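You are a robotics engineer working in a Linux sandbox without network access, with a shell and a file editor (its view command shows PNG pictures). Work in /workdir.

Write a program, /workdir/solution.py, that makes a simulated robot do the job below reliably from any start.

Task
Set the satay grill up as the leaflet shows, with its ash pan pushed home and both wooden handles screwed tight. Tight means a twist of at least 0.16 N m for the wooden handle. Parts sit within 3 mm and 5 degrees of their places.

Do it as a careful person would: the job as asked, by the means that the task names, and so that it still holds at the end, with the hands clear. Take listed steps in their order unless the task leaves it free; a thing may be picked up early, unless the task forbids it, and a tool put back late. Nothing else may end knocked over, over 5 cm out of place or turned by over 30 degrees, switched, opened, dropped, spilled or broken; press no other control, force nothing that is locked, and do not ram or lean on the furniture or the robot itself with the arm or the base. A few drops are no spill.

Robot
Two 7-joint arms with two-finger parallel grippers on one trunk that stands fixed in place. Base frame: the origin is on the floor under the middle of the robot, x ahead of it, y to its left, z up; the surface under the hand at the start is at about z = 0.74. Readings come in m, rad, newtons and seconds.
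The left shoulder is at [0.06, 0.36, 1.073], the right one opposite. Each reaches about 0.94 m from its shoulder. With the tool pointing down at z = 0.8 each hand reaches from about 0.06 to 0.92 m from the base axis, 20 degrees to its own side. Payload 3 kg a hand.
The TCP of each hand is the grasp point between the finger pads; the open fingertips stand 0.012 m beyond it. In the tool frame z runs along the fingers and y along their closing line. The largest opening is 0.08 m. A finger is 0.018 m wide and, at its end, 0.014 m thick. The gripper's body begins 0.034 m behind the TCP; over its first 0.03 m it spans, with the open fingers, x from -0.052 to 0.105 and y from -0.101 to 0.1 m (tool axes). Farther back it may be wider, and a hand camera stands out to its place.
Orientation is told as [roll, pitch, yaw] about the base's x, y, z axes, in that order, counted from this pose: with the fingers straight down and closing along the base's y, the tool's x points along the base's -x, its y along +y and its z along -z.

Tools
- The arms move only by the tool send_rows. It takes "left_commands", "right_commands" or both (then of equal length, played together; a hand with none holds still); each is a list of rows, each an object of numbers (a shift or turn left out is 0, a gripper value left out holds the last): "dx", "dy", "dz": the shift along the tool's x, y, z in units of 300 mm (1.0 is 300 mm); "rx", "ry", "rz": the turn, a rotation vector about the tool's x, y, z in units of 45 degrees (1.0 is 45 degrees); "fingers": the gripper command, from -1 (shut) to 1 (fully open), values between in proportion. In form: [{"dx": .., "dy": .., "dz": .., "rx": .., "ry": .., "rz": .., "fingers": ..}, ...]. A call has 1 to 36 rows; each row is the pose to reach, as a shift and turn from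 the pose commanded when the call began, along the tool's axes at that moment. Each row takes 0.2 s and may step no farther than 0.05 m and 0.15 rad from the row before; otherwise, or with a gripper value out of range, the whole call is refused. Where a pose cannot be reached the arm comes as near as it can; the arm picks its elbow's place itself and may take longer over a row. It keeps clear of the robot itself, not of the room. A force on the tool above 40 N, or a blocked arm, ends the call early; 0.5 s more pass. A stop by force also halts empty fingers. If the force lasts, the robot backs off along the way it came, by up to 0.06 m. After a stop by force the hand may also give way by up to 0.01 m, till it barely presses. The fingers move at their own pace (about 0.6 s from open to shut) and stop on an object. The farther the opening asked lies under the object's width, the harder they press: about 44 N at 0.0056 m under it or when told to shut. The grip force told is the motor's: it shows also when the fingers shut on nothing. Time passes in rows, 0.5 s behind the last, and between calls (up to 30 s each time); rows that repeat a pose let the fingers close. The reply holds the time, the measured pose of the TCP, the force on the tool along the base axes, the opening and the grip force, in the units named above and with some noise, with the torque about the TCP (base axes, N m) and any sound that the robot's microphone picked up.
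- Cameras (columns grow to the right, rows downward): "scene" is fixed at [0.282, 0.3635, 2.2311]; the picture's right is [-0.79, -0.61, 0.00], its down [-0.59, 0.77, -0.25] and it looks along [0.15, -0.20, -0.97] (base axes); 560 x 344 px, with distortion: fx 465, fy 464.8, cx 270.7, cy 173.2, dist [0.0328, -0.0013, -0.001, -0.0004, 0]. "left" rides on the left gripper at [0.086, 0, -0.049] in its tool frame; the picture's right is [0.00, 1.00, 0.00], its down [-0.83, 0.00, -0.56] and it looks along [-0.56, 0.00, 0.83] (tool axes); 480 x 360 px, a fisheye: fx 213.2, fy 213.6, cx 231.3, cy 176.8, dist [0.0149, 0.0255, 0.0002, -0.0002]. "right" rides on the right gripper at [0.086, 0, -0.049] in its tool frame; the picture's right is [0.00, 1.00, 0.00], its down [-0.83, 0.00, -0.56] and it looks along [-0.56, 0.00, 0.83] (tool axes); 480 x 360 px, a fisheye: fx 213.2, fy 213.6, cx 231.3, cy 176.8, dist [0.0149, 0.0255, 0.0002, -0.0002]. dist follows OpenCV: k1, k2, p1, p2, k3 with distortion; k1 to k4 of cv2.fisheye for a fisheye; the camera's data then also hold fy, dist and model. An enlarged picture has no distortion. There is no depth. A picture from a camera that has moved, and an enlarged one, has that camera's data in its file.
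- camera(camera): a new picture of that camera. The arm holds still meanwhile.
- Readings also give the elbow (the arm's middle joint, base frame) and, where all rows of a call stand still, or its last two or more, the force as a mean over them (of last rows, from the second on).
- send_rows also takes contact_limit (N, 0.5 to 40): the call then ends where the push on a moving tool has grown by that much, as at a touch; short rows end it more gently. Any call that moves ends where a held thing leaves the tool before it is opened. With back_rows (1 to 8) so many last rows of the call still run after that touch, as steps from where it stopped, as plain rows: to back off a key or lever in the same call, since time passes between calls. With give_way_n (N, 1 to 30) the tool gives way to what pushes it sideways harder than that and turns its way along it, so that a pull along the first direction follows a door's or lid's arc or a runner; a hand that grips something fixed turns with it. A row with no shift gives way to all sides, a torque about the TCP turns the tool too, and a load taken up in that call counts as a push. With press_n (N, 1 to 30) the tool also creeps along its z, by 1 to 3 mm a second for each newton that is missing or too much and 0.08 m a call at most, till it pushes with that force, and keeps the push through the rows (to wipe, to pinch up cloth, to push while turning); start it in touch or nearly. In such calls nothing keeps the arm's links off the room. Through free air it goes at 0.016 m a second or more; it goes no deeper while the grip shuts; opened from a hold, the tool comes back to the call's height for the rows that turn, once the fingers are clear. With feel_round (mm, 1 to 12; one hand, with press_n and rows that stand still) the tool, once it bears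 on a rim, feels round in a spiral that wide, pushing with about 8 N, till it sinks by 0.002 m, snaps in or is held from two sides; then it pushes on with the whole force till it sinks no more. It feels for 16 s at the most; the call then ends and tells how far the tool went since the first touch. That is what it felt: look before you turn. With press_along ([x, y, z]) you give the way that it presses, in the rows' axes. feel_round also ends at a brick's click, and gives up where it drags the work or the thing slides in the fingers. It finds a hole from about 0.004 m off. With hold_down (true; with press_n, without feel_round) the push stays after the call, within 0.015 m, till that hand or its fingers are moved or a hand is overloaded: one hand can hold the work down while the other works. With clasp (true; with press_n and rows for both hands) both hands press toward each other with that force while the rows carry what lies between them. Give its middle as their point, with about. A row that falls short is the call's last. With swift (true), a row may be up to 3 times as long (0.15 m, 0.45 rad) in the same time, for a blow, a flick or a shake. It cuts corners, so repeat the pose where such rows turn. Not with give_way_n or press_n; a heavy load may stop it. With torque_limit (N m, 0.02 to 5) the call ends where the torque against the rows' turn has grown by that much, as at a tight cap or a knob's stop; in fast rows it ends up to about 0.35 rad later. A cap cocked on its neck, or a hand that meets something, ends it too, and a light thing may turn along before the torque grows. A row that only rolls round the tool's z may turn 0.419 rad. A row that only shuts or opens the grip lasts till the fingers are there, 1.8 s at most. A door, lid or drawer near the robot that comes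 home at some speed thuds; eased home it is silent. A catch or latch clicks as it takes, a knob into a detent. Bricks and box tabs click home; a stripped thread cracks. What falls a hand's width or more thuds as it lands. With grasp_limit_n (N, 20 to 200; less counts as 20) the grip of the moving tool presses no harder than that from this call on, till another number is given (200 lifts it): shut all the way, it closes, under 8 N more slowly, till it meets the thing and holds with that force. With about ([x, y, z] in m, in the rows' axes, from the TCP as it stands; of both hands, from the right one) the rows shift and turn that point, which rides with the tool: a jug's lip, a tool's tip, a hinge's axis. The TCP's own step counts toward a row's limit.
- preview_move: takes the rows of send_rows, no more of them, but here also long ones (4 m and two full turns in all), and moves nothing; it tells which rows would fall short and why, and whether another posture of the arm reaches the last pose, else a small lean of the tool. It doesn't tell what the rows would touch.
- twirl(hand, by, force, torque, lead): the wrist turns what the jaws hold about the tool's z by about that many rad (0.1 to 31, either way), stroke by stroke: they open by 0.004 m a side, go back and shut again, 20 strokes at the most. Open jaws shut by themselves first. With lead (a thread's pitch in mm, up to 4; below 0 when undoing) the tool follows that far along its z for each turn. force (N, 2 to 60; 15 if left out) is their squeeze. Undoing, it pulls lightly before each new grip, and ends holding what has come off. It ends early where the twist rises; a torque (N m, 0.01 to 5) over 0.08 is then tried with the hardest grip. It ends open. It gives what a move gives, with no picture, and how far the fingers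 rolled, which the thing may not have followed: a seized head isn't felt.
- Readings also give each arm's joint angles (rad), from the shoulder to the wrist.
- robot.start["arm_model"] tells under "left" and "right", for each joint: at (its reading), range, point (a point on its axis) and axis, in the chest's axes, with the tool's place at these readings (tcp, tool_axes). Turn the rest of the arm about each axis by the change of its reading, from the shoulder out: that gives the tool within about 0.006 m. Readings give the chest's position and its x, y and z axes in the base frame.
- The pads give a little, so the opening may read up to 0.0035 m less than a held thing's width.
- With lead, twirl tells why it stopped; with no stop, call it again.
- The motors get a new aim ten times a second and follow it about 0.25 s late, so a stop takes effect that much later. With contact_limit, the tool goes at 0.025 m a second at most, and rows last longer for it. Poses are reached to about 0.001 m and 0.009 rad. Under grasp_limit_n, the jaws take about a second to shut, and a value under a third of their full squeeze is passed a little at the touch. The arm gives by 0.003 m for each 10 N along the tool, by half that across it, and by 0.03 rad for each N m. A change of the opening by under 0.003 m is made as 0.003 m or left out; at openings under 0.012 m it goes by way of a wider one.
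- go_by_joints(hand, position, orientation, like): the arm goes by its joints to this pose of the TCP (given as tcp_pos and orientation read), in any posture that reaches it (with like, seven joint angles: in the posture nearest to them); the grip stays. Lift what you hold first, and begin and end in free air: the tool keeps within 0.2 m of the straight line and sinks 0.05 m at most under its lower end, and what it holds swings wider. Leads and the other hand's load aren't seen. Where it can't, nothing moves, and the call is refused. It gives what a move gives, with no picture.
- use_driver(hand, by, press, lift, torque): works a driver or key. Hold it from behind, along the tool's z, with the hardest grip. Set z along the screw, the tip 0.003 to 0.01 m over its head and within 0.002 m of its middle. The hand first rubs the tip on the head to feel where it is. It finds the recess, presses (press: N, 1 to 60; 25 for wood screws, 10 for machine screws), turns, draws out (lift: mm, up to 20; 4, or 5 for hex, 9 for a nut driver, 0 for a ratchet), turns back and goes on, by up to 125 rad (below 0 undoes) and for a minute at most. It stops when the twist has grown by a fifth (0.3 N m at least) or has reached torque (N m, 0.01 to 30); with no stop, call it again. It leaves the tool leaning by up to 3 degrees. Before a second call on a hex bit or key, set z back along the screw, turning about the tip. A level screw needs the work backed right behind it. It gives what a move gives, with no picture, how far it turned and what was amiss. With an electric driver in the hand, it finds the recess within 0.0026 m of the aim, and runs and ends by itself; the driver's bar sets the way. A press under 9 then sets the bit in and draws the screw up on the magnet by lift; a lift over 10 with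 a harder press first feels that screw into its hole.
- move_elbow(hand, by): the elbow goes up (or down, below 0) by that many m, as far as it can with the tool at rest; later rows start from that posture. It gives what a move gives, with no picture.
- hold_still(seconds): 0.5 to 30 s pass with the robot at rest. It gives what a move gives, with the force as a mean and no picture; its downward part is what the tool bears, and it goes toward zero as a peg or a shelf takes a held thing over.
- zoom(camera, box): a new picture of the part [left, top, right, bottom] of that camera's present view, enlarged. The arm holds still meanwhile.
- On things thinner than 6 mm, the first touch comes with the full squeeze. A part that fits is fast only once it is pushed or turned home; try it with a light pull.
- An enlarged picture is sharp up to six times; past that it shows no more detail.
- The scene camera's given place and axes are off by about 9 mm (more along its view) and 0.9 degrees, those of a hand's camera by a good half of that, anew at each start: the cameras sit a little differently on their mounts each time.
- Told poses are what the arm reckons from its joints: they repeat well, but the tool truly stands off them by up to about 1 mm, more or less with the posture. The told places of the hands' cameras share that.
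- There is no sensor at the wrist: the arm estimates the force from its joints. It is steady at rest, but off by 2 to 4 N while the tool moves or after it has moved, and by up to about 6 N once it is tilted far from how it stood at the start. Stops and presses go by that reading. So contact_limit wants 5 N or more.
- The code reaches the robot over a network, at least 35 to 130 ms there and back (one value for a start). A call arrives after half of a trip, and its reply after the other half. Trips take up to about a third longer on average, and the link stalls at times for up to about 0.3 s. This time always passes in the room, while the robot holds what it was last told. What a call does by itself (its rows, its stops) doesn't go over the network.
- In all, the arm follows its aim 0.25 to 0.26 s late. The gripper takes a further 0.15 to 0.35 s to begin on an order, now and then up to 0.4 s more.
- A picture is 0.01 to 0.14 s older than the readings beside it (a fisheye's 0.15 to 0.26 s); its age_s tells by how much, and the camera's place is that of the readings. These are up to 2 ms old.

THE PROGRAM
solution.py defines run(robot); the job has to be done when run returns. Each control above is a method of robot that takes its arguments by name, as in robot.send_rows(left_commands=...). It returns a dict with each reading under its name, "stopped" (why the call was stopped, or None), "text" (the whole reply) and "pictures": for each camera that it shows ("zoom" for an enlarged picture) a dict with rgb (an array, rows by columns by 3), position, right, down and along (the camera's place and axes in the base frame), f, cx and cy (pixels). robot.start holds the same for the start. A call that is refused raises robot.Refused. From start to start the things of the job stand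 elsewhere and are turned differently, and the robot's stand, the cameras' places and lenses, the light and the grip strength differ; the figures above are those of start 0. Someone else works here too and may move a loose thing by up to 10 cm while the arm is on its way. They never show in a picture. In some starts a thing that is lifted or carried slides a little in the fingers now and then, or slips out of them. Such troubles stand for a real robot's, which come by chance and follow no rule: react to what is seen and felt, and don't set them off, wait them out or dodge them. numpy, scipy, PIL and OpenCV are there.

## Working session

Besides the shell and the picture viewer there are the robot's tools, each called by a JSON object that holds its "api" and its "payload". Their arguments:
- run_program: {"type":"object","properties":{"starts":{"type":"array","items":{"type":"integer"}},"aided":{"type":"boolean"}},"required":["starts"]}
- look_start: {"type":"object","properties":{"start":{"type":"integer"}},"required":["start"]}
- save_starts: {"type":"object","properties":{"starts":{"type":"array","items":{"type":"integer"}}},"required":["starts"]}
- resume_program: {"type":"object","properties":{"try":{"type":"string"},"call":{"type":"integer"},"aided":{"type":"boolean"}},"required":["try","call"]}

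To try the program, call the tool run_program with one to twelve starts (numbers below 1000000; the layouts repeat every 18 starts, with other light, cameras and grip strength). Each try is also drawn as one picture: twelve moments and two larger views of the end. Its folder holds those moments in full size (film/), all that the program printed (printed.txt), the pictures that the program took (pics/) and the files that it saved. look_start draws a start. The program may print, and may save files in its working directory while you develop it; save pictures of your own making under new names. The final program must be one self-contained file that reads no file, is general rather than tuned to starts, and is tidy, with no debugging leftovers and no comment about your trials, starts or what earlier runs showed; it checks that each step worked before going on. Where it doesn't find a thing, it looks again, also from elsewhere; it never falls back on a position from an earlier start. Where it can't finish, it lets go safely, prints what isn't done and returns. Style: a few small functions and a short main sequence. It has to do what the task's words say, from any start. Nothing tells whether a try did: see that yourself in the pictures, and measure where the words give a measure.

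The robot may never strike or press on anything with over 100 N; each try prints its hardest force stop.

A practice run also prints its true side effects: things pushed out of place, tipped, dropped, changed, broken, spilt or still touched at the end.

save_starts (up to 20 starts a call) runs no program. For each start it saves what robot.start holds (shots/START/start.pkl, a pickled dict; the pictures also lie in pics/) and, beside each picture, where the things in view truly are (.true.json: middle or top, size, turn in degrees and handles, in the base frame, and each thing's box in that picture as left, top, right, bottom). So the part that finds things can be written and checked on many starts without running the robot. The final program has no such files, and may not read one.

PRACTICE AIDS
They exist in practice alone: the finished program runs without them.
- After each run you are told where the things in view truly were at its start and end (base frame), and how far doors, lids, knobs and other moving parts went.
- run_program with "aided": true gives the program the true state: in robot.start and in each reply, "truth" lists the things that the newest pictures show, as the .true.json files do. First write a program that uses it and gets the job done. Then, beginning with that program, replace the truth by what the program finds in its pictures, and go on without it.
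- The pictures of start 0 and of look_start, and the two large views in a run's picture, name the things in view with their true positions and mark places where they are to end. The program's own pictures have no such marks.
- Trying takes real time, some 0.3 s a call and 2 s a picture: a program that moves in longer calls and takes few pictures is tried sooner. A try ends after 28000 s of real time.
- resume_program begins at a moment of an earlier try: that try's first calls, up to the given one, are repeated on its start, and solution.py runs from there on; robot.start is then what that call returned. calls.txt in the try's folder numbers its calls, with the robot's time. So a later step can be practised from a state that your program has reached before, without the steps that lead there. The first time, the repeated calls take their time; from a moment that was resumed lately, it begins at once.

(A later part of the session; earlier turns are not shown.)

{"api": "run_program", "payload": {"starts": [1000,1001,1002,1003,1004,1005,1006,1007,1008,1009,1010,1011], "aided": false}}

```text
start 1000: the program ran to its end; ended at 1347 s after 586 calls; force stops 0; side effects: none; picture: runs/032_start1000/film.png
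truly, at the start (base frame, m): satay grill middle [0.849, 0.037, 0.798], turned 84.0 degrees; ash pan middle [0.622, 0.063, 0.752], turned -86.0 degrees; fire grate middle [0.722, 0.363, 0.757], turned 0.0 degrees; charcoal log middle [0.574, 0.238, 0.757], turned -82.0 degrees; skewer bar middle [0.762, -0.217, 0.749], turned 3.0 degrees; charcoal log middle [0.658, 0.243, 0.757], turned -105.0 degrees; skewer bar middle [0.735, -0.275, 0.749], turned 0.0 degrees; wind shield middle [0.729, 0.475, 0.788], turned 4.0 degrees; basting pot middle [0.592, -0.148, 0.764], turned 104.0 degrees; basting pot lid middle [0.605, -0.37, 0.755], turned -40.0 degrees; wooden handle middle [0.83, -0.388, 0.756], turned -122.0 degrees; wooden handle middle [0.696, -0.337, 0.756], turned 97.0 degrees; slotted block middle [0.729, 0.475, 0.753], turned -86.0 degrees
truly, at the end (base frame, m): satay grill middle [0.681, 0.091, 0.798], turned -80.0 degrees; ash pan middle [0.69, 0.093, 0.786], turned -80.0 degrees; fire grate middle [0.71, 0.095, 0.818], turned -80.0 degrees; charcoal log middle [0.698, 0.165, 0.822], turned -80.0 degrees; skewer bar middle [0.739, 0.101, 0.85], turned -80.0 degrees; charcoal log middle [0.723, 0.026, 0.822], turned -80.0 degrees; skewer bar middle [0.681, 0.089, 0.85], turned 100.0 degrees; wind shield middle [0.764, 0.104, 0.856], turned -80.0 degrees; basting pot middle [0.648, -0.056, 0.822], turned -131.0 degrees; basting pot lid middle [0.648, -0.055, 0.854], turned 9.0 degrees; wooden handle middle [0.675, 0.29, 0.847], turned 24.0 degrees; wooden handle middle [0.744, -0.098, 0.847], turned -56.0 degrees; slotted block middle [0.729, 0.475, 0.753], turned -86.0 degrees
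the basting pot is no longer where it was
the pot lid does not lie well in the fingers

start 1001: the program ran to its end; ended at 1372 s after 600 calls; force stops 0; side effects: none; picture: runs/032_start1001/film.png
truly, at the start (base frame, m): satay grill middle [0.788, 0.105, 0.798], turned 85.0 degrees; ash pan middle [0.603, 0.117, 0.752], turned -90.0 degrees; fire grate middle [0.704, 0.415, 0.757], turned -3.0 degrees; charcoal log middle [0.511, 0.325, 0.757], turned -86.0 degrees; skewer bar middle [0.664, -0.19, 0.749], turned 0.0 degrees; charcoal log middle [0.586, 0.285, 0.757], turned -94.0 degrees; skewer bar middle [0.685, -0.225, 0.749], turned 0.0 degrees; wind shield middle [0.684, 0.528, 0.788], turned -11.0 degrees; basting pot middle [0.604, -0.108, 0.764], turned 41.0 degrees; basting pot lid middle [0.628, -0.299, 0.755], turned 21.0 degrees; wooden handle middle [0.865, -0.158, 0.756], turned 150.0 degrees; wooden handle middle [0.777, -0.315, 0.756], turned -26.0 degrees
truly, at the end (base frame, m): satay grill middle [0.72, 0.111, 0.798], turned -84.0 degrees; ash pan middle [0.729, 0.113, 0.786], turned -84.0 degrees; fire grate middle [0.748, 0.114, 0.818], turned -84.0 degrees; charcoal log middle [0.741, 0.184, 0.822], turned -84.0 degrees; skewer bar middle [0.778, 0.118, 0.85], turned -84.0 degrees; charcoal log middle [0.756, 0.044, 0.822], turned -84.0 degrees; skewer bar middle [0.719, 0.111, 0.85], turned 96.0 degrees; wind shield middle [0.803, 0.119, 0.856], turned -84.0 degrees; basting pot middle [0.676, -0.032, 0.822], turned 57.0 degrees; basting pot lid middle [0.676, -0.032, 0.854], turned 67.0 degrees; wooden handle middle [0.728, 0.31, 0.847], turned -169.0 degrees; wooden handle middle [0.769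, -0.082, 0.847], turned -175.0 degrees; slotted block middle [0.684, 0.528, 0.753], turned -101.0 degrees
the ash pan is no longer where it was
no way was found to fit the ash pan
no way was found to fit the ash pan

start 1002: the program ran to its end; ended at 942 s after 425 calls; force stops 0; side effects: none; picture: runs/032_start1002/film.png
truly, at the start (base frame, m): satay grill middle [0.676, 0.174, 0.798], turned -90.0 degrees; ash pan middle [0.478, 0.159, 0.752], turned -83.0 degrees; fire grate middle [0.601, 0.468, 0.757], turned -1.0 degrees; charcoal log middle [0.429, 0.36, 0.757], turned 21.0 degrees; skewer bar middle [0.743, -0.095, 0.749], turned 3.0 degrees; charcoal log middle [0.526, 0.348, 0.757], turned -88.0 degrees; skewer bar middle [0.561, -0.166, 0.749], turned -1.0 degrees; wind shield middle [0.526, 0.584, 0.788], turned -20.0 degrees; basting pot middle [0.47, -0.035, 0.764], turned -68.0 degrees; basting pot lid middle [0.595, -0.26, 0.755], turned 175.0 degrees; wooden handle middle [0.674, -0.23, 0.756], turned 106.0 degrees; wooden handle middle [0.497, -0.311, 0.756], turned -33.0 degrees
truly, at the end (base frame, m): satay grill middle [0.676, 0.174, 0.798], turned -90.0 degrees; ash pan middle [0.686, 0.174, 0.786], turned -90.0 degrees; fire grate middle [0.705, 0.174, 0.818], turned -91.0 degrees; charcoal log middle [0.706, 0.245, 0.822], turned -91.0 degrees; skewer bar middle [0.735, 0.173, 0.85], turned -90.0 degrees; charcoal log middle [0.705, 0.104, 0.822], turned -90.0 degrees; skewer bar middle [0.675, 0.175, 0.85], turned -90.0 degrees; wind shield middle [0.76, 0.173, 0.856], turned -90.0 degrees; basting pot middle [0.617, 0.037, 0.822], turned 92.0 degrees; basting pot lid middle [0.617, 0.037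, 0.854], turned -175.0 degrees; wooden handle middle [0.704, -0.023, 0.847], turned -60.0 degrees; wooden handle middle [0.707, 0.371, 0.847], turned -1.0 degrees; slotted block middle [0.526, 0.584, 0.753], turned -109.0 degrees
the left hand did not get where it was sent (stopped in row 6 (left hand): the held thing left the tool; the commanded pose is now the measured one)

start 1003: the program ran to its end; ended at 1051 s after 452 calls; force stops 0; side effects: none; picture: runs/032_start1003/film.png
truly, at the start (base frame, m): satay grill middle [0.71, 0.112, 0.798], turned -96.0 degrees; ash pan middle [0.523, 0.103, 0.752], turned -89.0 degrees; fire grate middle [0.636, 0.422, 0.757], turned -2.0 degrees; charcoal log middle [0.486, 0.304, 0.757], turned -64.0 degrees; skewer bar middle [0.618, -0.173, 0.749], turned 6.0 degrees; charcoal log middle [0.57, 0.29, 0.757], turned -93.0 degrees; skewer bar middle [0.685, -0.235, 0.749], turned 180.0 degrees; wind shield middle [0.639, 0.547, 0.788], turned -24.0 degrees; basting pot middle [0.511, -0.079, 0.764], turned -116.0 degrees; basting pot lid middle [0.576, -0.312, 0.755], turned -82.0 degrees; wooden handle middle [0.763, -0.367, 0.756], turned 66.0 degrees; wooden handle middle [0.484, -0.299, 0.756], turned -44.0 degrees
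truly, at the end (base frame, m): satay grill middle [0.71, 0.112, 0.798], turned -96.0 degrees; ash pan middle [0.72, 0.112, 0.786], turned -96.0 degrees; fire grate middle [0.738, 0.109, 0.818], turned -97.0 degrees; charcoal log middle [0.747, 0.179, 0.822], turned -96.0 degrees; skewer bar middle [0.71, 0.113, 0.85], turned -96.0 degrees; charcoal log middle [0.732, 0.039, 0.822], turned -96.0 degrees; skewer bar middle [0.769, 0.105, 0.85], turned 84.0 degrees; wind shield middle [0.793, 0.104, 0.856], turned -96.0 degrees; basting pot middle [0.637, -0.018, 0.822], turned 83.0 degrees; basting pot lid middle [0.637, -0.018, 0.854], turned -3.0 degrees; wooden handle middle [0.718, -0.087, 0.847], turned -4.0 degrees; wooden handle middle [0.76, 0.305, 0.847], turned -1.0 degrees; slotted block middle [0.639, 0.547, 0.753], turned -114.0 degrees
the right hand did not get where it was sent (stopped in row 14 (right hand): the held thing left the tool; the commanded pose is now the measured one)

start 1004: the program ran to its end; ended at 2230 s after 841 calls; force stops 0; side effects: none; picture: runs/032_start1004/film.png
truly, at the start (base frame, m): satay grill middle [0.678, 0.027, 0.798], turned -92.0 degrees; ash pan middle [0.482, -0.016, 0.752], turned -104.0 degrees; fire grate middle [0.596, 0.32, 0.757], turned 0.0 degrees; charcoal log middle [0.419, 0.185, 0.757], turned -89.0 degrees; skewer bar middle [0.579, -0.271, 0.749], turned 4.0 degrees; charcoal log middle [0.413, 0.359, 0.757], turned 82.0 degrees; skewer bar middle [0.596, -0.341, 0.749], turned 3.0 degrees; wind shield middle [0.68, 0.453, 0.788], turned -4.0 degrees; basting pot middle [0.498, -0.205, 0.764], turned 0.0 degrees; basting pot lid middle [0.536, -0.406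, 0.755], turned -103.0 degrees; wooden handle middle [0.437, -0.432, 0.756], turned 147.0 degrees; wooden handle middle [0.675, -0.482, 0.756], turned -128.0 degrees
truly, at the end (base frame, m): satay grill middle [0.665, 0.046, 0.798], turned -88.0 degrees; ash pan middle [0.482, -0.016, 0.752], turned -104.0 degrees; fire grate middle [0.596, 0.32, 0.757], turned 0.0 degrees; charcoal log middle [0.419, 0.185, 0.757], turned -89.0 degrees; skewer bar middle [0.579, -0.271, 0.749], turned 4.0 degrees; charcoal log middle [0.413, 0.359, 0.757], turned 82.0 degrees; skewer bar middle [0.596, -0.341, 0.749], turned 3.0 degrees; wind shield middle [0.68, 0.453, 0.788], turned -4.0 degrees; basting pot middle [0.498, -0.205, 0.764], turned 0.0 degrees; basting pot lid middle [0.536, -0.406, 0.755], turned -103.0 degrees; wooden handle middle [0.703, -0.149, 0.847], turned -176.0 degrees; wooden handle middle [0.686, 0.244, 0.847], turned 109.0 degrees; slotted block middle [0.68, 0.453, 0.753], turned -94.0 degrees; grill leaflet middle [0.918, 0.004, 0.873], turned -86.0 degrees; marinade basin middle [0.92, 0.47, 0.781], turned -90.0 degrees
the handle did not get tight
the grill is no longer where it was
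the wooden handle could not be lined up
the wooden handle could not be lined up
the left hand did not get where it was sent (stopped in row 17 (left hand): the held thing left the tool; the commanded pose is now the measured one)
the grill is no longer where it was
the left hand did not get where it was sent (stopped in row 14 (left hand): the held thing left the tool; the commanded pose is now the measured one)
the left hand did not get where it was sent (stopped in row 15 (left hand): the held thing left the tool; the commanded pose is now the measured one)
the grill is no longer where it was
the grill is no longer where it was
the grill is no longer where it was
the grill is no longer where it was
the grill is no longer where it was
the grill is no longer where it was
not done: wooden handle, ash pan, fire grate, charcoal log, skewer bar, wind shield, basting pot, pot lid

start 1005: the program ran to its end; ended at 1037 s after 434 calls; force stops 0; side effects: none; picture: runs/032_start1005/film.png
truly, at the start (base frame, m): satay grill middle [0.714, 0.1, 0.798], turned -88.0 degrees; ash pan middle [0.521, 0.095, 0.752], turned -86.0 degrees; fire grate middle [0.598, 0.409, 0.757], turned 1.0 degrees; charcoal log middle [0.481, 0.277, 0.757], turned -85.0 degrees; skewer bar middle [0.595, -0.189, 0.749], turned 3.0 degrees; charcoal log middle [0.559, 0.281, 0.757], turned -103.0 degrees; skewer bar middle [0.739, -0.372, 0.749], turned -106.0 degrees; wind shield middle [0.714, 0.548, 0.788], turned -13.0 degrees; basting pot middle [0.465, -0.121, 0.764], turned 8.0 degrees; basting pot lid middle [0.564, -0.385, 0.755], turned -179.0 degrees; wooden handle middle [0.602, -0.288, 0.756], turned 147.0 degrees; wooden handle middle [0.441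, -0.336, 0.756], turned -136.0 degrees
truly, at the end (base frame, m): satay grill middle [0.713, 0.1, 0.798], turned -88.0 degrees; ash pan middle [0.723, 0.101, 0.786], turned -88.0 degrees; fire grate middle [0.742, 0.101, 0.818], turned -88.0 degrees; charcoal log middle [0.745, 0.03, 0.822], turned -88.0 degrees; skewer bar middle [0.712, 0.099, 0.85], turned 92.0 degrees; charcoal log middle [0.741, 0.173, 0.822], turned -88.0 degrees; skewer bar middle [0.773, 0.102, 0.85], turned -88.0 degrees; wind shield middle [0.797, 0.102, 0.856], turned -88.0 degrees; basting pot middle [0.659, -0.039, 0.822], turned 65.0 degrees; basting pot lid middle [0.659, -0.04, 0.854], turned -152.0 degrees; wooden handle middle [0.748, -0.096, 0.847], turned -177.0 degrees; wooden handle middle [0.737, 0.298, 0.847], turned 91.0 degrees; slotted block middle [0.714, 0.548, 0.753], turned -103.0 degrees
the charcoal log is no longer where it was
the left hand did not get where it was sent (stopped in row 9 (left hand): the held thing left the tool; the commanded pose is now the measured one)

start 1006: the program ran to its end; ended at 2211 s after 822 calls; force stops 0; side effects: none; picture: runs/032_start1006/film.png
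truly, at the start (base frame, m): satay grill middle [0.636, 0.05, 0.798], turned -90.0 degrees; ash pan middle [0.471, 0.027, 0.752], turned -84.0 degrees; fire grate middle [0.566, 0.367, 0.757], turned 2.0 degrees; charcoal log middle [0.43, 0.233, 0.757], turned -102.0 degrees; skewer bar middle [0.586, -0.235, 0.749], turned 0.0 degrees; charcoal log middle [0.52, 0.242, 0.757], turned -84.0 degrees; skewer bar middle [0.585, -0.275, 0.749], turned 0.0 degrees; wind shield middle [0.65, 0.494, 0.788], turned 11.0 degrees; basting pot middle [0.632, -0.418, 0.764], turned 104.0 degrees; basting pot lid middle [0.503, -0.35, 0.755], turned -127.0 degrees; wooden handle middle [0.584, -0.341, 0.756], turned -88.0 degrees; wooden handle middle [0.771, -0.054, 0.756], turned 8.0 degrees
truly, at the end (base frame, m): satay grill middle [0.74, 0.247, 0.798], turned -90.0 degrees; ash pan middle [0.75, 0.247, 0.786], turned -90.0 degrees; fire grate middle [0.77, 0.247, 0.818], turned -91.0 degrees; charcoal log middle [0.771, 0.318, 0.822], turned 90.0 degrees; skewer bar middle [0.74, 0.249, 0.85], turned -90.0 degrees; charcoal log middle [0.77, 0.177, 0.822], turned -90.0 degrees; skewer bar middle [0.8, 0.247, 0.85], turned -90.0 degrees; wind shield middle [0.825, 0.249, 0.856], turned -90.0 degrees; basting pot middle [0.584, -0.498, 0.766], turned 149.0 degrees; basting pot lid middle [0.503, -0.35, 0.755], turned -127.0 degrees; wooden handle middle [0.768, 0.05, 0.847], turned 179.0 degrees; wooden handle middle [0.771, 0.444, 0.847], turned 173.0 degrees; slotted block middle [0.65, 0.494, 0.753], turned -79.0 degrees
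the charcoal log is no longer where it was
the right hand did not get where it was sent (stopped in row 4 (right hand): the held thing left the tool; the commanded pose is now the measured one)
the fire grate has left its place
a fire grate was not found
the charcoal log has left its place
no way was found to fit the fire grate
a fire grate was not found
no way was found to fit the fire grate
no way was found to fit the fire grate
a fire grate was not found
a fire grate was not found
a fire grate was not found
a fire grate was not found
a fire grate was not found
not done: fire grate, charcoal log, basting pot, pot lid

start 1007: the program ran to its end; ended at 843 s after 363 calls; force stops 0; side effects: none; picture: runs/032_start1007/film.png
truly, at the start (base frame, m): satay grill middle [0.586, 0.2, 0.798], turned -90.0 degrees; ash pan middle [0.419, 0.165, 0.752], turned -89.0 degrees; fire grate middle [0.509, 0.521, 0.757], turned 2.0 degrees; charcoal log middle [0.408, 0.369, 0.757], turned 87.0 degrees; skewer bar middle [0.558, -0.074, 0.749], turned -5.0 degrees; charcoal log middle [0.471, 0.401, 0.757], turned -88.0 degrees; skewer bar middle [0.363, -0.271, 0.749], turned 88.0 degrees; wind shield middle [0.48, 0.641, 0.788], turned -9.0 degrees; basting pot middle [0.711, -0.161, 0.764], turned 126.0 degrees; basting pot lid middle [0.575, -0.315, 0.755], turned -94.0 degrees; wooden handle middle [0.519, -0.16, 0.756], turned -42.0 degrees; wooden handle middle [0.715, 0.172, 0.756], turned 25.0 degrees; grill leaflet middle [0.893, 0.208, 0.873], turned -87.0 degrees; satay tray middle [0.87, -0.25, 0.751], turned -93.0 degrees
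truly, at the end (base frame, m): satay grill middle [0.516, 0.172, 0.798], turned -90.0 degrees; ash pan middle [0.525, 0.173, 0.786], turned -90.0 degrees; fire grate middle [0.545, 0.172, 0.818], turned -91.0 degrees; charcoal log middle [0.545, 0.243, 0.822], turned 90.0 degrees; skewer bar middle [0.575, 0.173, 0.85], turned -90.0 degrees; charcoal log middle [0.545, 0.101, 0.822], turned -90.0 degrees; skewer bar middle [0.515, 0.172, 0.85], turned 90.0 degrees; wind shield middle [0.6, 0.173, 0.856], turned -90.0 degrees; basting pot middle [0.456, 0.034, 0.822], turned -29.0 degrees; basting pot lid middle [0.456, 0.034, 0.854], turned 156.0 degrees; wooden handle middle [0.546, 0.368, 0.847], turned -117.0 degrees; wooden handle middle [0.543, -0.026, 0.847], turned 2.0 degrees; slotted block middle [0.48, 0.64, 0.753], turned -99.0 degrees

start 1008: the program ran to its end; ended at 846 s after 362 calls; force stops 0; side effects: none; picture: runs/032_start1008/film.png
truly, at the start (base frame, m): satay grill middle [0.686, 0.1, 0.798], turned -90.0 degrees; ash pan middle [0.508, 0.099, 0.752], turned -84.0 degrees; fire grate middle [0.668, 0.404, 0.757], turned 1.0 degrees; charcoal log middle [0.488, 0.344, 0.757], turned -89.0 degrees; skewer bar middle [0.828, 0.066, 0.749], turned 89.0 degrees; charcoal log middle [0.559, 0.283, 0.757], turned -106.0 degrees; skewer bar middle [0.676, -0.196, 0.749], turned -173.0 degrees; wind shield middle [0.618, 0.548, 0.788], turned -23.0 degrees; basting pot middle [0.504, -0.063, 0.764], turned -172.0 degrees; basting pot lid middle [0.482, -0.29, 0.755], turned 123.0 degrees; wooden handle middle [0.649, -0.412, 0.756], turned -153.0 degrees; wooden handle middle [0.665, -0.328, 0.756], turned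 -154.0 degrees; grill leaflet middle [0.999, 0.167, 0.873], turned -90.0 degrees; slotted block middle [0.618, 0.548, 0.753], turned -113.0 degrees
truly, at the end (base frame, m): satay grill middle [0.606, 0.16, 0.798], turned -100.0 degrees; ash pan middle [0.616, 0.158, 0.786], turned -100.0 degrees; fire grate middle [0.635, 0.154, 0.818], turned -100.0 degrees; charcoal log middle [0.648, 0.225, 0.822], turned -100.0 degrees; skewer bar middle [0.665, 0.151, 0.85], turned 80.0 degrees; charcoal log middle [0.624, 0.086, 0.822], turned 80.0 degrees; skewer bar middle [0.606, 0.161, 0.85], turned 80.0 degrees; wind shield middle [0.689, 0.145, 0.856], turned -100.0 degrees; basting pot middle [0.525, 0.034, 0.822], turned -22.0 degrees; basting pot lid middle [0.525, 0.035, 0.854], turned -148.0 degrees; wooden handle middle [0.669, 0.349, 0.847], turned 84.0 degrees; wooden handle middle [0.601, -0.039, 0.847], turned 170.0 degrees; slotted block middle [0.618, 0.548, 0.753], turned -113.0 degrees

start 1009: the program ran to its end; ended at 968 s after 443 calls; force stops 0; side effects: none; picture: runs/032_start1009/film.png
truly, at the start (base frame, m): satay grill middle [0.673, 0.057, 0.798], turned -91.0 degrees; ash pan middle [0.49, 0.062, 0.752], turned -91.0 degrees; fire grate middle [0.687, 0.353, 0.757], turned 2.0 degrees; charcoal log middle [0.44, 0.264, 0.757], turned -54.0 degrees; skewer bar middle [0.603, -0.211, 0.749], turned 174.0 degrees; charcoal log middle [0.525, 0.232, 0.757], turned -95.0 degrees; skewer bar middle [0.634, -0.295, 0.749], turned 10.0 degrees; wind shield middle [0.563, 0.495, 0.788], turned -35.0 degrees; basting pot middle [0.598, -0.409, 0.764], turned -162.0 degrees; basting pot lid middle [0.48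, -0.393, 0.755], turned 54.0 degrees; wooden handle middle [0.52, -0.132, 0.756], turned -51.0 degrees; wooden handle middle [0.757, -0.426, 0.756], turned -169.0 degrees; slotted block middle [0.563, 0.495, 0.753], turned -125.0 degrees
truly, at the end (base frame, m): satay grill middle [0.672, 0.057, 0.798], turned -92.0 degrees; ash pan middle [0.681, 0.054, 0.786], turned -92.0 degrees; fire grate middle [0.702, 0.055, 0.818], turned -92.0 degrees; charcoal log middle [0.699, -0.014, 0.822], turned -92.0 degrees; skewer bar middle [0.731, 0.056, 0.85], turned 88.0 degrees; charcoal log middle [0.704, 0.126, 0.822], turned -91.0 degrees; skewer bar middle [0.672, 0.058, 0.85], turned 88.0 degrees; wind shield middle [0.755, 0.052, 0.856], turned -92.0 degrees; basting pot middle [0.609, -0.079, 0.822], turned 42.0 degrees; basting pot lid middle [0.609, -0.079, 0.854], turned -179.0 degrees; wooden handle middle [0.707, 0.253, 0.847], turned -106.0 degrees; wooden handle middle [0.696, -0.141, 0.847], turned -56.0 degrees; slotted block middle [0.563, 0.495, 0.753], turned -125.0 degrees
the left hand did not get where it was sent (stopped in row 3 (left hand): the held thing left the tool; the commanded pose is now the measured one)

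start 1010: the program ran to its end; ended at 926 s after 429 calls; force stops 0; side effects: none; picture: runs/032_start1010/film.png
truly, at the start (base frame, m): satay grill middle [0.793, 0.162, 0.798], turned -97.0 degrees; ash pan middle [0.547, 0.136, 0.752], turned 97.0 degrees; fire grate middle [0.668, 0.46, 0.757], turned 0.0 degrees; charcoal log middle [0.542, 0.318, 0.757], turned -108.0 degrees; skewer bar middle [0.743, -0.106, 0.749], turned -4.0 degrees; charcoal log middle [0.618, 0.339, 0.757], turned -91.0 degrees; skewer bar middle [0.734, -0.178, 0.749], turned -1.0 degrees; wind shield middle [0.702, 0.575, 0.788], turned 12.0 degrees; basting pot middle [0.557, -0.014, 0.764], turned 179.0 degrees; basting pot lid middle [0.646, -0.231, 0.755], turned -1.0 degrees; wooden handle middle [0.519, -0.216, 0.756], turned 30.0 degrees; wooden handle middle [0.7, -0.34, 0.756], turned -104.0 degrees
truly, at the end (base frame, m): satay grill middle [0.725, 0.14, 0.798], turned -90.0 degrees; ash pan middle [0.735, 0.14, 0.786], turned -90.0 degrees; fire grate middle [0.754, 0.14, 0.818], turned -90.0 degrees; charcoal log middle [0.755, 0.211, 0.822], turned 90.0 degrees; skewer bar middle [0.724, 0.14, 0.85], turned -90.0 degrees; charcoal log middle [0.755, 0.07, 0.822], turned -90.0 degrees; skewer bar middle [0.784, 0.14, 0.85], turned 90.0 degrees; wind shield middle [0.809, 0.14, 0.856], turned -90.0 degrees; basting pot middle [0.667, 0.002, 0.822], turned 25.0 degrees; basting pot lid middle [0.667, 0.003, 0.854], turned -64.0 degrees; wooden handle middle [0.754, 0.337, 0.847], turned 32.0 degrees; wooden handle middle [0.755, -0.057, 0.847], turned 7.0 degrees; slotted block middle [0.702, 0.575, 0.753], turned -78.0 degrees

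start 1011: the program ran to its end; ended at 835 s after 377 calls; force stops 0; side effects: none; picture: runs/032_start1011/film.png
truly, at the start (base frame, m): satay grill middle [0.702, 0.014, 0.798], turned -89.0 degrees; ash pan middle [0.463, 0.04, 0.752], turned -95.0 degrees; fire grate middle [0.592, 0.361, 0.757], turned -4.0 degrees; charcoal log middle [0.412, 0.304, 0.757], turned -98.0 degrees; skewer bar middle [0.662, -0.44, 0.749], turned 57.0 degrees; charcoal log middle [0.529, 0.226, 0.757], turned -98.0 degrees; skewer bar middle [0.57, -0.234, 0.749], turned 0.0 degrees; wind shield middle [0.685, 0.502, 0.788], turned -33.0 degrees; basting pot middle [0.452, -0.138, 0.764], turned -132.0 degrees; basting pot lid middle [0.501, -0.459, 0.755], turned 103.0 degrees; wooden handle middle [0.77, -0.266, 0.756], turned 110.0 degrees; wooden handle middle [0.442, -0.376, 0.756], turned -3.0 degrees
truly, at the end (base frame, m): satay grill middle [0.681, 0.03, 0.798], turned -80.0 degrees; ash pan middle [0.691, 0.031, 0.786], turned -80.0 degrees; fire grate middle [0.709, 0.036, 0.818], turned 100.0 degrees; charcoal log middle [0.698, 0.105, 0.822], turned -80.0 degrees; skewer bar middle [0.74, 0.04, 0.85], turned 100.0 degrees; charcoal log middle [0.722, -0.034, 0.822], turned -80.0 degrees; skewer bar middle [0.68, 0.031, 0.85], turned -80.0 degrees; wind shield middle [0.764, 0.044, 0.856], turned -80.0 degrees; basting pot middle [0.647, -0.116, 0.822], turned -142.0 degrees; basting pot lid middle [0.647, -0.116, 0.854], turned 93.0 degrees; wooden handle middle [0.676, 0.229, 0.847], turned -20.0 degrees; wooden handle middle [0.743, -0.159, 0.847], turned 159.0 degrees; slotted block middle [0.685, 0.502, 0.753], turned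 -123.0 degrees
```

```bash
cd /workdir; ls runs/032_start1004 runs/032_start1004/film; ls runs/032_start1004/pics | wc -l; head -5 runs/032_start1004/calls.txt; cat runs/032_start1004/printed.txt | head -3; df -h /workdir | tail -1; cp solution.py dev/final_032.py; rm -rf /tmp/src_032; cp -r src /tmp/src_032
```

```text
runs/032_start1004:
calls.txt
film
film.png
pics
printed.txt
solution.py

runs/032_start1004/film:
00_0s.png
01_48s.png
02_126s.png
03_160s.png
04_308s.png
05_488s.png
06_687s.png
07_987s.png
08_1391s.png
09_1641s.png
10_1925s.png
11_2230s.png
554
1 4.7 s send_rows
2 8.6 s send_rows
3 13.1 s send_rows
4 13.1 s camera
5 16.6 s send_rows
the handle did not get tight
the grill is no longer where it was
the wooden handle could not be lined up
/dev/vda        252G  3.4G   78G   5% /
```

View /workdir/runs/032_start1004/film.png

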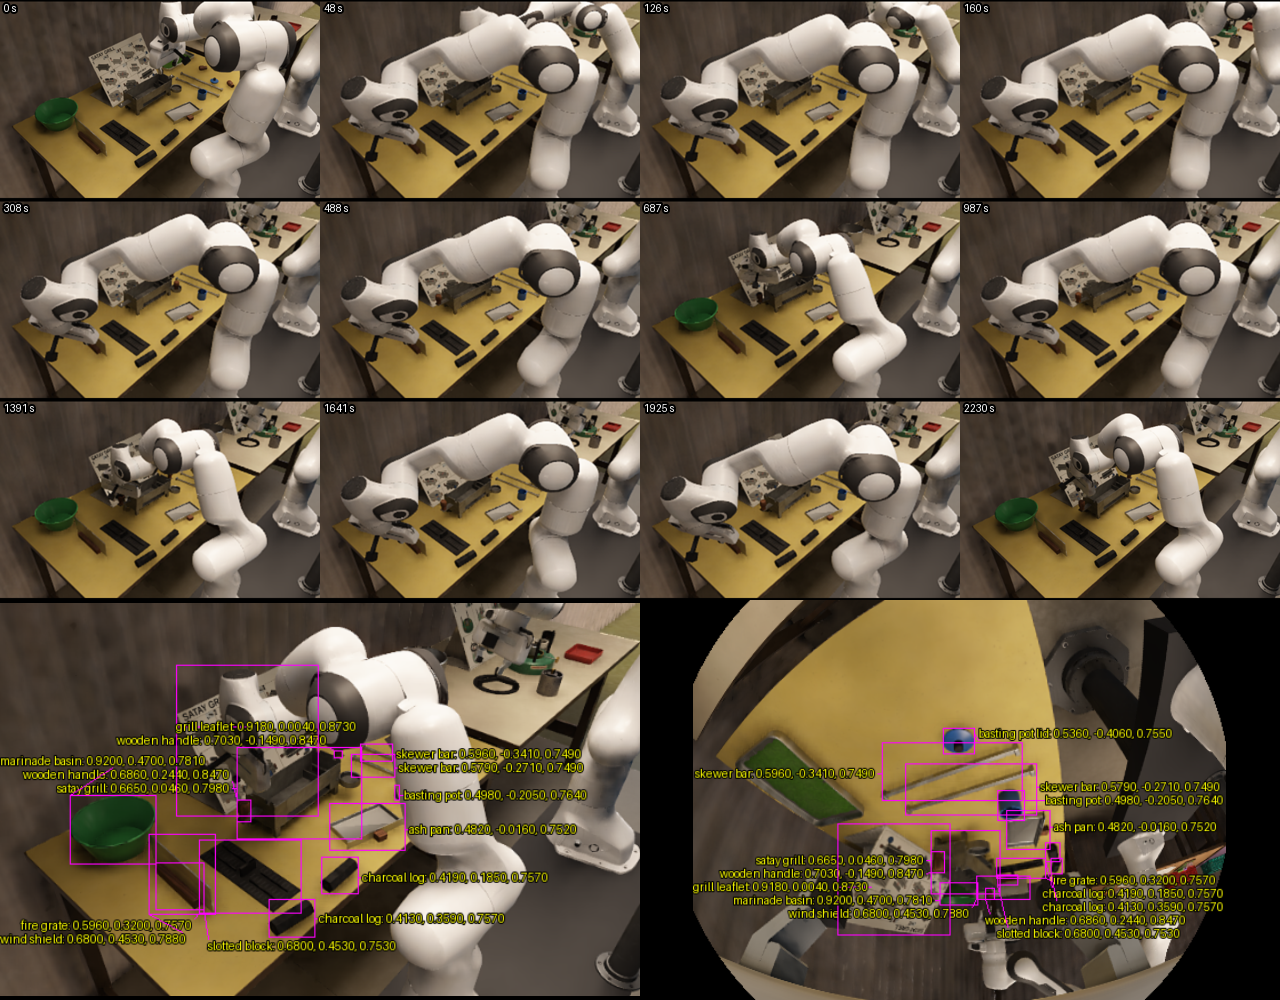

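```bash
cd /workdir; grep -n "twirl" runs/032_start1004/calls.txt; awk '$1>=95 && $1<=215' runs/032_start1004/calls.txt | tr '\n' ';' | sed 's/send_rows/r/g; s/ s / /g'; echo; for r in runs/032_start10*; do echo $r $(grep -B1 twirl $r/calls.txt | awk '/twirl/{printf "%.0f ", $2-p} {p=$2}'); done; grep -h "twirl" runs/030_start2*/log.txt | cut -c1-420 | sort -k6 | awk 'NR%4==0' | head -8
```

```text
67:67 238.2 s twirl
68:68 260.7 s twirl
122:122 409.1 s twirl
123:123 438.9 s twirl
124:124 441.0 s twirl
95 308.9 r;96 310.1 r;97 316.2 r;98 316.2 camera;99 318.3 r;100 319.3 r;101 320.3 r;102 320.4 camera;103 322.9 r;104 324.1 r;105 325.9 r;106 325.9 camera;107 332.9 r;108 334.3 move_elbow;109 334.4 camera;110 334.5 zoom;111 336.2 r;112 337.2 r;113 338.2 r;114 338.3 camera;115 338.4 zoom;116 340.0 r;117 341.8 r;118 343.0 r;119 344.0 r;120 345.0 r;121 346.0 r;122 409.1 twirl;123 438.9 twirl;124 441.0 twirl;125 442.2 r;126 443.0 r;127 445.2 r;128 446.2 r;129 451.4 r;130 453.0 r;131 457.2 r;132 458.8 move_elbow;133 458.9 camera;134 462.4 r;135 462.5 camera;136 470.3 r;137 472.3 r;138 474.5 move_elbow;139 474.6 camera;140 479.2 r;141 479.3 camera;142 484.0 r;143 484.1 camera;144 487.9 r;145 488.0 camera;146 492.7 r;147 492.8 camera;148 496.2 r;149 496.3 camera;150 504.2 r;151 506.2 r;152 507.9 move_elbow;153 508.0 camera;154 512.7 r;155 512.8 camera;156 517.5 r;157 517.5 camera;158 521.5 r;159 521.5 camera;160 552.7 r;161 557.4 r;162 557.5 camera;163 559.5 r;164 559.6 camera;165 562.0 r;166 563.4 r;167 565.1 r;168 565.2 camera;169 568.6 r;170 568.6 camera;171 568.8 zoom;172 571.4 r;173 573.0 r;174 574.1 r;175 575.3 r;176 576.1 r;177 577.7 r;178 578.7 r;179 583.3 r;180 584.7 r;181 589.4 r;182 589.5 camera;183 592.9 r;184 593.0 camera;185 601.0 r;186 603.0 r;187 604.4 move_elbow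;188 604.5 camera;189 609.1 r;190 609.2 camera;191 613.9 r;192 614.0 camera;193 617.9 r;194 618.0 camera;195 622.2 r;196 622.3 camera;197 625.8 r;198 625.9 camera;199 633.7 r;200 635.7 r;201 637.6 move_elbow;202 637.7 camera;203 642.4 r;204 642.4 camera;205 647.1 r;206 647.2 camera;207 651.0 r;208 651.1 camera;209 682.3 r;210 687.0 r;211 687.1 camera;212 689.1 r;213 689.2 camera;214 691.6 r;215 692.6 r;
runs/032_start1000 76 66 26
runs/032_start1001 75 75
runs/032_start1002 84 78
runs/032_start1003 67 27 68 26
runs/032_start1004 64 22 63 30 2
runs/032_start1005 85 67 23
runs/032_start1006 84 76
runs/032_start1007 68 27 86
runs/032_start1008 76 66 24
runs/032_start1009 74 76
runs/032_start1010 66 24 76
runs/032_start1011 66 22 65 26
[271 775s]    twirl {'hand': 'left', 'by': 25, 'lead': 1.25, 'torque': 0.3}  fingers rolled: 17.453 / strokes: 7 [([0.3, 2.5, 0.8], 0.0483)]
[157 493s]    twirl {'hand': 'right', 'by': 25, 'lead': 1.25, 'torque': 0.3}  fingers rolled: 18.326 / strokes: 7 [([0.1, -1.6, -2.0], 0.0494)]
[123 386s]    twirl {'hand': 'left', 'by': 25, 'lead': 1.25, 'torque': 0.3} the twist at the wrist rose to the torque asked for fingers rolled: 0.192 / strokes: 2 [([0.5, 1.0, 1.9], 0.049)]
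[94 309s]    twirl {'hand': 'left', 'by': 25, 'lead': 1.25, 'torque': 0.3} the twist at the wrist rose to the torque asked for fingers rolled: 1.117 / strokes: 3 [([-1.2, 0.7, 0.1], 0.049)]
[112 387s]    twirl {'hand': 'left', 'by': 25, 'lead': 1.25, 'torque': 0.3} the twist at the wrist rose to the torque asked for fingers rolled: 18.186 / strokes: 8 [([-0.9, 0.6, -1.6], 0.049)]
[165 532s]    twirl {'hand': 'right', 'by': 25, 'lead': 1.25, 'torque': 0.3} the twist at the wrist rose to the torque asked for fingers rolled: 18.535 / strokes: 8 [([-2.5, 0.0, 1.2], 0.049)]
[159 483s]    twirl {'hand': 'right', 'by': 25, 'lead': 1.25, 'torque': 0.3} the twist at the wrist rose to the torque asked for fingers rolled: 18.692 / strokes: 8 [([0.2, 0.5, -1.9], 0.049)]
[165 490s]    twirl {'hand': 'right', 'by': 25, 'lead': 1.25, 'torque': 0.3} the twist at the wrist rose to the torque asked for fingers rolled: 18.867 / strokes: 8 [([1.0, 0.0, 0.3], 0.0483)]
```

```bash
cd /workdir; cat runs/0*/log.txt 2>/dev/null | grep " twirl " | sed -e 's/^.*torque.: 0.3}//' -e 's/\[(.*$//' -e 's/[0-9.-]\+/N/g' | sort | uniq -c | sort -rn | head -20
cat > solution.py <<'E'
def run(robot):
    for i in range(4):
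        r = robot.twirl(hand='left', by=25, lead=1.25, torque=0.3)
        print(i, [l for l in r['text'].split('\n') if not l.startswith(('right_', 'chest'))], r['stopped'])
E
```

```text
     87  the twist at the wrist rose to the torque asked for fingers rolled: N / strokes: N 
     40   fingers rolled: N / strokes: N 
      2  the twist at the wrist rose to the torque asked for stops so far: N / fingers rolled: N / strokes: N 
      2  the twist at the wrist rose to the torque asked for fingers rolled: N / strokes: N / stopped: the twist at the wrist rose to the torque asked for 
      1  the twist at the wrist rose to the torque asked for hardest press of base, trunk or arm so far: N N / stops so far: N / fingers rolled: N / strokes: N 
```

{"api": "resume_program", "payload": {"try": "032_start1004", "call": 122}}

```text
start 1004: the program ran to its end; ended at 489 s after 4 calls; force stops 0; side effects: none; picture: runs/033_start1004/film.png
truly, at the start (base frame, m): satay grill middle [0.678, 0.027, 0.798], turned -92.0 degrees; ash pan middle [0.482, -0.016, 0.752], turned -104.0 degrees; fire grate middle [0.596, 0.32, 0.757], turned 0.0 degrees; charcoal log middle [0.419, 0.185, 0.757], turned -89.0 degrees; skewer bar middle [0.579, -0.271, 0.749], turned 4.0 degrees; charcoal log middle [0.413, 0.359, 0.757], turned 82.0 degrees; skewer bar middle [0.596, -0.341, 0.749], turned 3.0 degrees; wind shield middle [0.68, 0.453, 0.788], turned -4.0 degrees; basting pot middle [0.498, -0.205, 0.764], turned 0.0 degrees; basting pot lid middle [0.536, -0.406, 0.755], turned -103.0 degrees; wooden handle middle [0.437, -0.432, 0.756], turned 147.0 degrees; wooden handle middle [0.675, -0.482, 0.756], turned -128.0 degrees
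truly, at the end (base frame, m): satay grill middle [0.678, 0.028, 0.798], turned -92.0 degrees; ash pan middle [0.482, -0.016, 0.752], turned -104.0 degrees; fire grate middle [0.596, 0.32, 0.757], turned 0.0 degrees; charcoal log middle [0.419, 0.185, 0.757], turned -89.0 degrees; skewer bar middle [0.579, -0.271, 0.749], turned 4.0 degrees; charcoal log middle [0.413, 0.359, 0.757], turned 82.0 degrees; skewer bar middle [0.596, -0.341, 0.749], turned 3.0 degrees; wind shield middle [0.68, 0.453, 0.788], turned -4.0 degrees; basting pot middle [0.498, -0.205, 0.764], turned 0.0 degrees; basting pot lid middle [0.536, -0.406, 0.755], turned -103.0 degrees; wooden handle middle [0.7, -0.17, 0.847], turned 179.0 degrees; wooden handle middle [0.715, 0.223, 0.847], turned 88.0 degrees; slotted block middle [0.68, 0.453, 0.753], turned -94.0 degrees; grill leaflet middle [0.918, 0.004, 0.873], turned -86.0 degrees; marinade basin middle [0.92, 0.47, 0.781], turned -90.0 degrees
0 ['t: 452.3', 'left_tcp_pos: [0.7147, 0.228, 0.8618]', 'left_orientation: [0.0, 0.005, -1.453]', 'left_contact_force: [-0.2, 1.6, 0.0]', 'left_mean force: [-0.13, 1.56, -0.08]', 'left_ft_torque: [-0.17, -0.11, 0.16]', 'left_opening: 0.049', 'left_grip_force: 0.0', 'left_joint angles: [-0.037, 0.639, 0.265, 1.733, -0.227, 0.801, -1.115]', 'left_elbow: [0.313, 0.3471, 1.2789]', 'fingers rolled: 3.456', 'strokes: 5', 'stopped: the twist at the wrist rose to the torque asked for'] the twist at the wrist rose to the torque asked for
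1 ['t: 464.1', 'left_tcp_pos: [0.7149, 0.2281, 0.8619]', 'left_orientation: [0.0, 0.005, -1.483]', 'left_contact_force: [0.1, -0.3, 0.0]', 'left_mean force: [-0.02, -0.44, 0.03]', 'left_ft_torque: [0.06, -0.02, 0.15]', 'left_opening: 0.0479', 'left_grip_force: 0.0', 'left_joint angles: [-0.04, 0.639, 0.271, 1.733, -0.232, 0.801, -1.143]', 'left_elbow: [0.313, 0.3482, 1.279]', 'fingers rolled: 0.017', 'strokes: 2', 'stopped: the twist at the wrist rose to the torque asked for'] the twist at the wrist rose to the torque asked for
2 ['t: 477.3', 'left_tcp_pos: [0.7168, 0.2291, 0.8622]', 'left_orientation: [0.002, 0.007, -1.841]', 'left_contact_force: [0.3, 1.5, -0.5]', 'left_mean force: [0.35, 1.37, -0.37]', 'left_ft_torque: [-0.11, -0.12, 0.12]', 'left_opening: 0.0479', 'left_grip_force: 0.1', 'left_joint angles: [-0.098, 0.653, 0.335, 1.726, -0.288, 0.808, -1.47]', 'left_elbow: [0.315, 0.358, 1.2771]', 'fingers rolled: 0.279', 'strokes: 2', 'stopped: the twist at the wrist rose to the torque asked for'] the twist at the wrist rose to the torque asked for
3 ['t: 489.2', 'left_tcp_pos: [0.717, 0.2287, 0.8622]', 'left_orientation: [0.001, 0.005, -1.894]', 'left_contact_force: [0.1, -0.1, -1.0]', 'left_mean force: [0.1, -0.2, -1.01]', 'left_ft_torque: [0.06, -0.06, 0.11]', 'left_opening: 0.0479', 'left_grip_force: 0.1', 'left_joint angles: [-0.106, 0.656, 0.344, 1.724, -0.295, 0.81, -1.517]', 'left_elbow: [0.3159, 0.3592, 1.2759]', 'fingers rolled: 0.017', 'strokes: 2', 'stopped: the twist at the wrist rose to the torque asked for'] the twist at the wrist rose to the torque asked for
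```

```bash
cd /workdir; cat > solution.py <<'E'
def run(robot):
    print([l for l in robot.start['text'].split('\n') if not l.startswith(('right_', 'chest'))], robot.start.get('stopped'))
    for i in range(2):
        r = robot.twirl(hand='left', by=25, lead=1.25, torque=0.3)
        print(i, [l for l in r['text'].split('\n') if not l.startswith(('right_', 'chest'))], r['stopped'])
E
```

```text
(no output)
```

{"api": "resume_program", "payload": {"try": "032_start1004", "call": 123}}

```text
start 1004: the program ran to its end; ended at 443 s after 2 calls; force stops 0; side effects: grill grip1 is still touched; picture: runs/034_start1004/film.png
truly, at the start (base frame, m): satay grill middle [0.678, 0.027, 0.798], turned -92.0 degrees; ash pan middle [0.482, -0.016, 0.752], turned -104.0 degrees; fire grate middle [0.596, 0.32, 0.757], turned 0.0 degrees; charcoal log middle [0.419, 0.185, 0.757], turned -89.0 degrees; skewer bar middle [0.579, -0.271, 0.749], turned 4.0 degrees; charcoal log middle [0.413, 0.359, 0.757], turned 82.0 degrees; skewer bar middle [0.596, -0.341, 0.749], turned 3.0 degrees; wind shield middle [0.68, 0.453, 0.788], turned -4.0 degrees; basting pot middle [0.498, -0.205, 0.764], turned 0.0 degrees; basting pot lid middle [0.536, -0.406, 0.755], turned -103.0 degrees; wooden handle middle [0.437, -0.432, 0.756], turned 147.0 degrees; wooden handle middle [0.675, -0.482, 0.756], turned -128.0 degrees
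truly, at the end (base frame, m): satay grill middle [0.683, 0.03, 0.798], turned -96.0 degrees; ash pan middle [0.482, -0.016, 0.752], turned -104.0 degrees; fire grate middle [0.596, 0.32, 0.757], turned 0.0 degrees; charcoal log middle [0.419, 0.185, 0.757], turned -89.0 degrees; skewer bar middle [0.579, -0.271, 0.749], turned 4.0 degrees; charcoal log middle [0.413, 0.359, 0.757], turned 82.0 degrees; skewer bar middle [0.596, -0.341, 0.749], turned 3.0 degrees; wind shield middle [0.68, 0.453, 0.788], turned -4.0 degrees; basting pot middle [0.498, -0.205, 0.764], turned 0.0 degrees; basting pot lid middle [0.536, -0.406, 0.755], turned -103.0 degrees; wooden handle middle [0.691, -0.169, 0.847], turned 175.0 degrees; wooden handle middle [0.734, 0.222, 0.847], turned 84.0 degrees; slotted block middle [0.68, 0.453, 0.753], turned -94.0 degrees; grill leaflet middle [0.918, 0.004, 0.873], turned -86.0 degrees; marinade basin middle [0.92, 0.47, 0.781], turned -90.0 degrees
['t: 438.9', 'left_tcp_pos: [0.7096, 0.2192, 0.8584]', 'left_orientation: [0.0, 0.007, -3.026]', 'left_contact_force: [-0.8, -0.8, -0.8]', 'left_mean force: [-0.74, -0.85, -0.8]', 'left_ft_torque: [0.11, -0.11, 0.03]', 'left_opening: 0.0', 'left_grip_force: 17.8', 'left_joint angles: [-0.267, 0.702, 0.545, 1.742, -0.475, 0.827, -2.527]', 'left_elbow: [0.32, 0.387, 1.269]', 'fingers rolled: 2.583', 'strokes: 2', 'stopped: the grip shut on nothing'] the grip shut on nothing
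0 ['t: 441.0', 'left_tcp_pos: [0.7096, 0.2192, 0.8584]', 'left_orientation: [0.0, 0.007, -3.026]', 'left_contact_force: [-0.7, -0.8, -0.8]', 'left_mean force: [-0.73, -0.87, -0.81]', 'left_ft_torque: [0.11, -0.1, 0.01]', 'left_opening: 0.0', 'left_grip_force: 17.3', 'left_joint angles: [-0.267, 0.702, 0.545, 1.742, -0.475, 0.827, -2.527]', 'left_elbow: [0.32, 0.387, 1.269]', 'fingers rolled: 0.0', 'strokes: 0', 'stopped: the jaws are shut, and hold nothing'] the jaws are shut, and hold nothing
1 ['t: 443.1', 'left_tcp_pos: [0.7096, 0.2192, 0.8584]', 'left_orientation: [0.0, 0.007, -3.026]', 'left_contact_force: [-0.8, -0.9, -0.8]', 'left_mean force: [-0.72, -0.85, -0.8]', 'left_ft_torque: [0.11, -0.09, 0.03]', 'left_opening: 0.0', 'left_grip_force: 17.1', 'left_joint angles: [-0.267, 0.702, 0.545, 1.742, -0.475, 0.827, -2.527]', 'left_elbow: [0.32, 0.387, 1.269]', 'fingers rolled: 0.0', 'strokes: 0', 'stopped: the jaws are shut, and hold nothing'] the jaws are shut, and hold nothing
```

```bash
cd /workdir; cat > solution.py <<'E'
def show(r, robot):
    T = robot.camera(camera='left').get('truth') or []
    print(r['t'], r['left_tcp_pos'], r['left_orientation'], r['left_joint angles'], r['left_contact_force'], r.get('stopped'), [l for l in r['text'].split('\n') if l.startswith(('fingers', 'strokes'))], [(t['centre'], t['yaw']) for t in T if t['name'] == 'wooden handle' and t['centre'][1] > 0])
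def run(robot):
    show(robot.start, robot)
    r = robot.twirl(hand='left', by=25, lead=1.25, torque=0.3); show(r, robot)
    r = robot.twirl(hand='left', by=25, lead=1.25, torque=0.3); show(r, robot)
E
```

```text
(no output)
```

{"api": "resume_program", "payload": {"try": "032_start1004", "call": 121, "aided": true}}

```text
start 1004: the program ran to its end; ended at 433 s after 5 calls; force stops 0; side effects: none; picture: runs/035_start1004/film.png
truly, at the start (base frame, m): satay grill middle [0.678, 0.027, 0.798], turned -92.0 degrees; ash pan middle [0.482, -0.016, 0.752], turned -104.0 degrees; fire grate middle [0.596, 0.32, 0.757], turned 0.0 degrees; charcoal log middle [0.419, 0.185, 0.757], turned -89.0 degrees; skewer bar middle [0.579, -0.271, 0.749], turned 4.0 degrees; charcoal log middle [0.413, 0.359, 0.757], turned 82.0 degrees; skewer bar middle [0.596, -0.341, 0.749], turned 3.0 degrees; wind shield middle [0.68, 0.453, 0.788], turned -4.0 degrees; basting pot middle [0.498, -0.205, 0.764], turned 0.0 degrees; basting pot lid middle [0.536, -0.406, 0.755], turned -103.0 degrees; wooden handle middle [0.437, -0.432, 0.756], turned 147.0 degrees; wooden handle middle [0.675, -0.482, 0.756], turned -128.0 degrees
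truly, at the end (base frame, m): satay grill middle [0.678, 0.028, 0.798], turned -92.0 degrees; ash pan middle [0.482, -0.016, 0.752], turned -104.0 degrees; fire grate middle [0.596, 0.32, 0.757], turned 0.0 degrees; charcoal log middle [0.419, 0.185, 0.757], turned -89.0 degrees; skewer bar middle [0.579, -0.271, 0.749], turned 4.0 degrees; charcoal log middle [0.413, 0.359, 0.757], turned 82.0 degrees; skewer bar middle [0.596, -0.341, 0.749], turned 3.0 degrees; wind shield middle [0.68, 0.453, 0.788], turned -4.0 degrees; basting pot middle [0.498, -0.205, 0.764], turned 0.0 degrees; basting pot lid middle [0.536, -0.406, 0.755], turned -103.0 degrees; wooden handle middle [0.7, -0.17, 0.847], turned 180.0 degrees; wooden handle middle [0.714, 0.224, 0.847], turned 95.0 degrees; slotted block middle [0.68, 0.453, 0.753], turned -94.0 degrees; grill leaflet middle [0.918, 0.004, 0.873], turned -86.0 degrees; marinade basin middle [0.92, 0.47, 0.781], turned -90.0 degrees
346.0 [0.7143, 0.2237, 0.8618] [0.002, 0.002, -2.127] [-0.117, 0.656, 0.363, 1.731, -0.307, 0.806, -1.738] [-1.4, 1.6, 0.8] None [] [([0.713, 0.223, 0.85], 89.0)]
409.2 [0.7129, 0.2221, 0.8591] [-0.009, -0.004, 2.226] [-0.403, 0.778, 0.712, 1.712, -0.641, 0.895, -3.473] [-0.3, 0.2, -0.5] None ['fingers rolled: 17.628', 'strokes: 7'] [([0.713, 0.223, 0.847], 160.0)]
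432.7 [0.7124, 0.2218, 0.859] [0.0, 0.011, -2.453] [-0.182, 0.674, 0.443, 1.738, -0.391, 0.81, -2.005] [0.0, 0.6, -1.4] the twist at the wrist rose to the torque asked for ['fingers rolled: 1.222', 'strokes: 3'] [([0.714, 0.224, 0.847], 95.0)]
```

```bash
cd /workdir; cat > solution.py <<'E'
def show(r, robot):
    T = robot.camera(camera='left').get('truth') or []
    print(r['t'], r['left_tcp_pos'], r['left_orientation'], r['left_joint angles'], r['left_contact_force'], r['left_opening'], r.get('stopped'), [l for l in r['text'].split('\n') if l.startswith(('fingers', 'strokes'))], [(t['centre'], t['yaw']) for t in T if t['name'] == 'wooden handle' and t['centre'][1] > 0])
def run(robot):
    show(robot.start, robot)
    show(robot.hold_still(seconds=1), robot)
    show(robot.send_rows(left_commands=[{}]), robot)
    for _ in range(3):
        r = robot.twirl(hand='left', by=2.5, lead=1.25, torque=0.3); show(r, robot)
E
```

```text
(no output)
```

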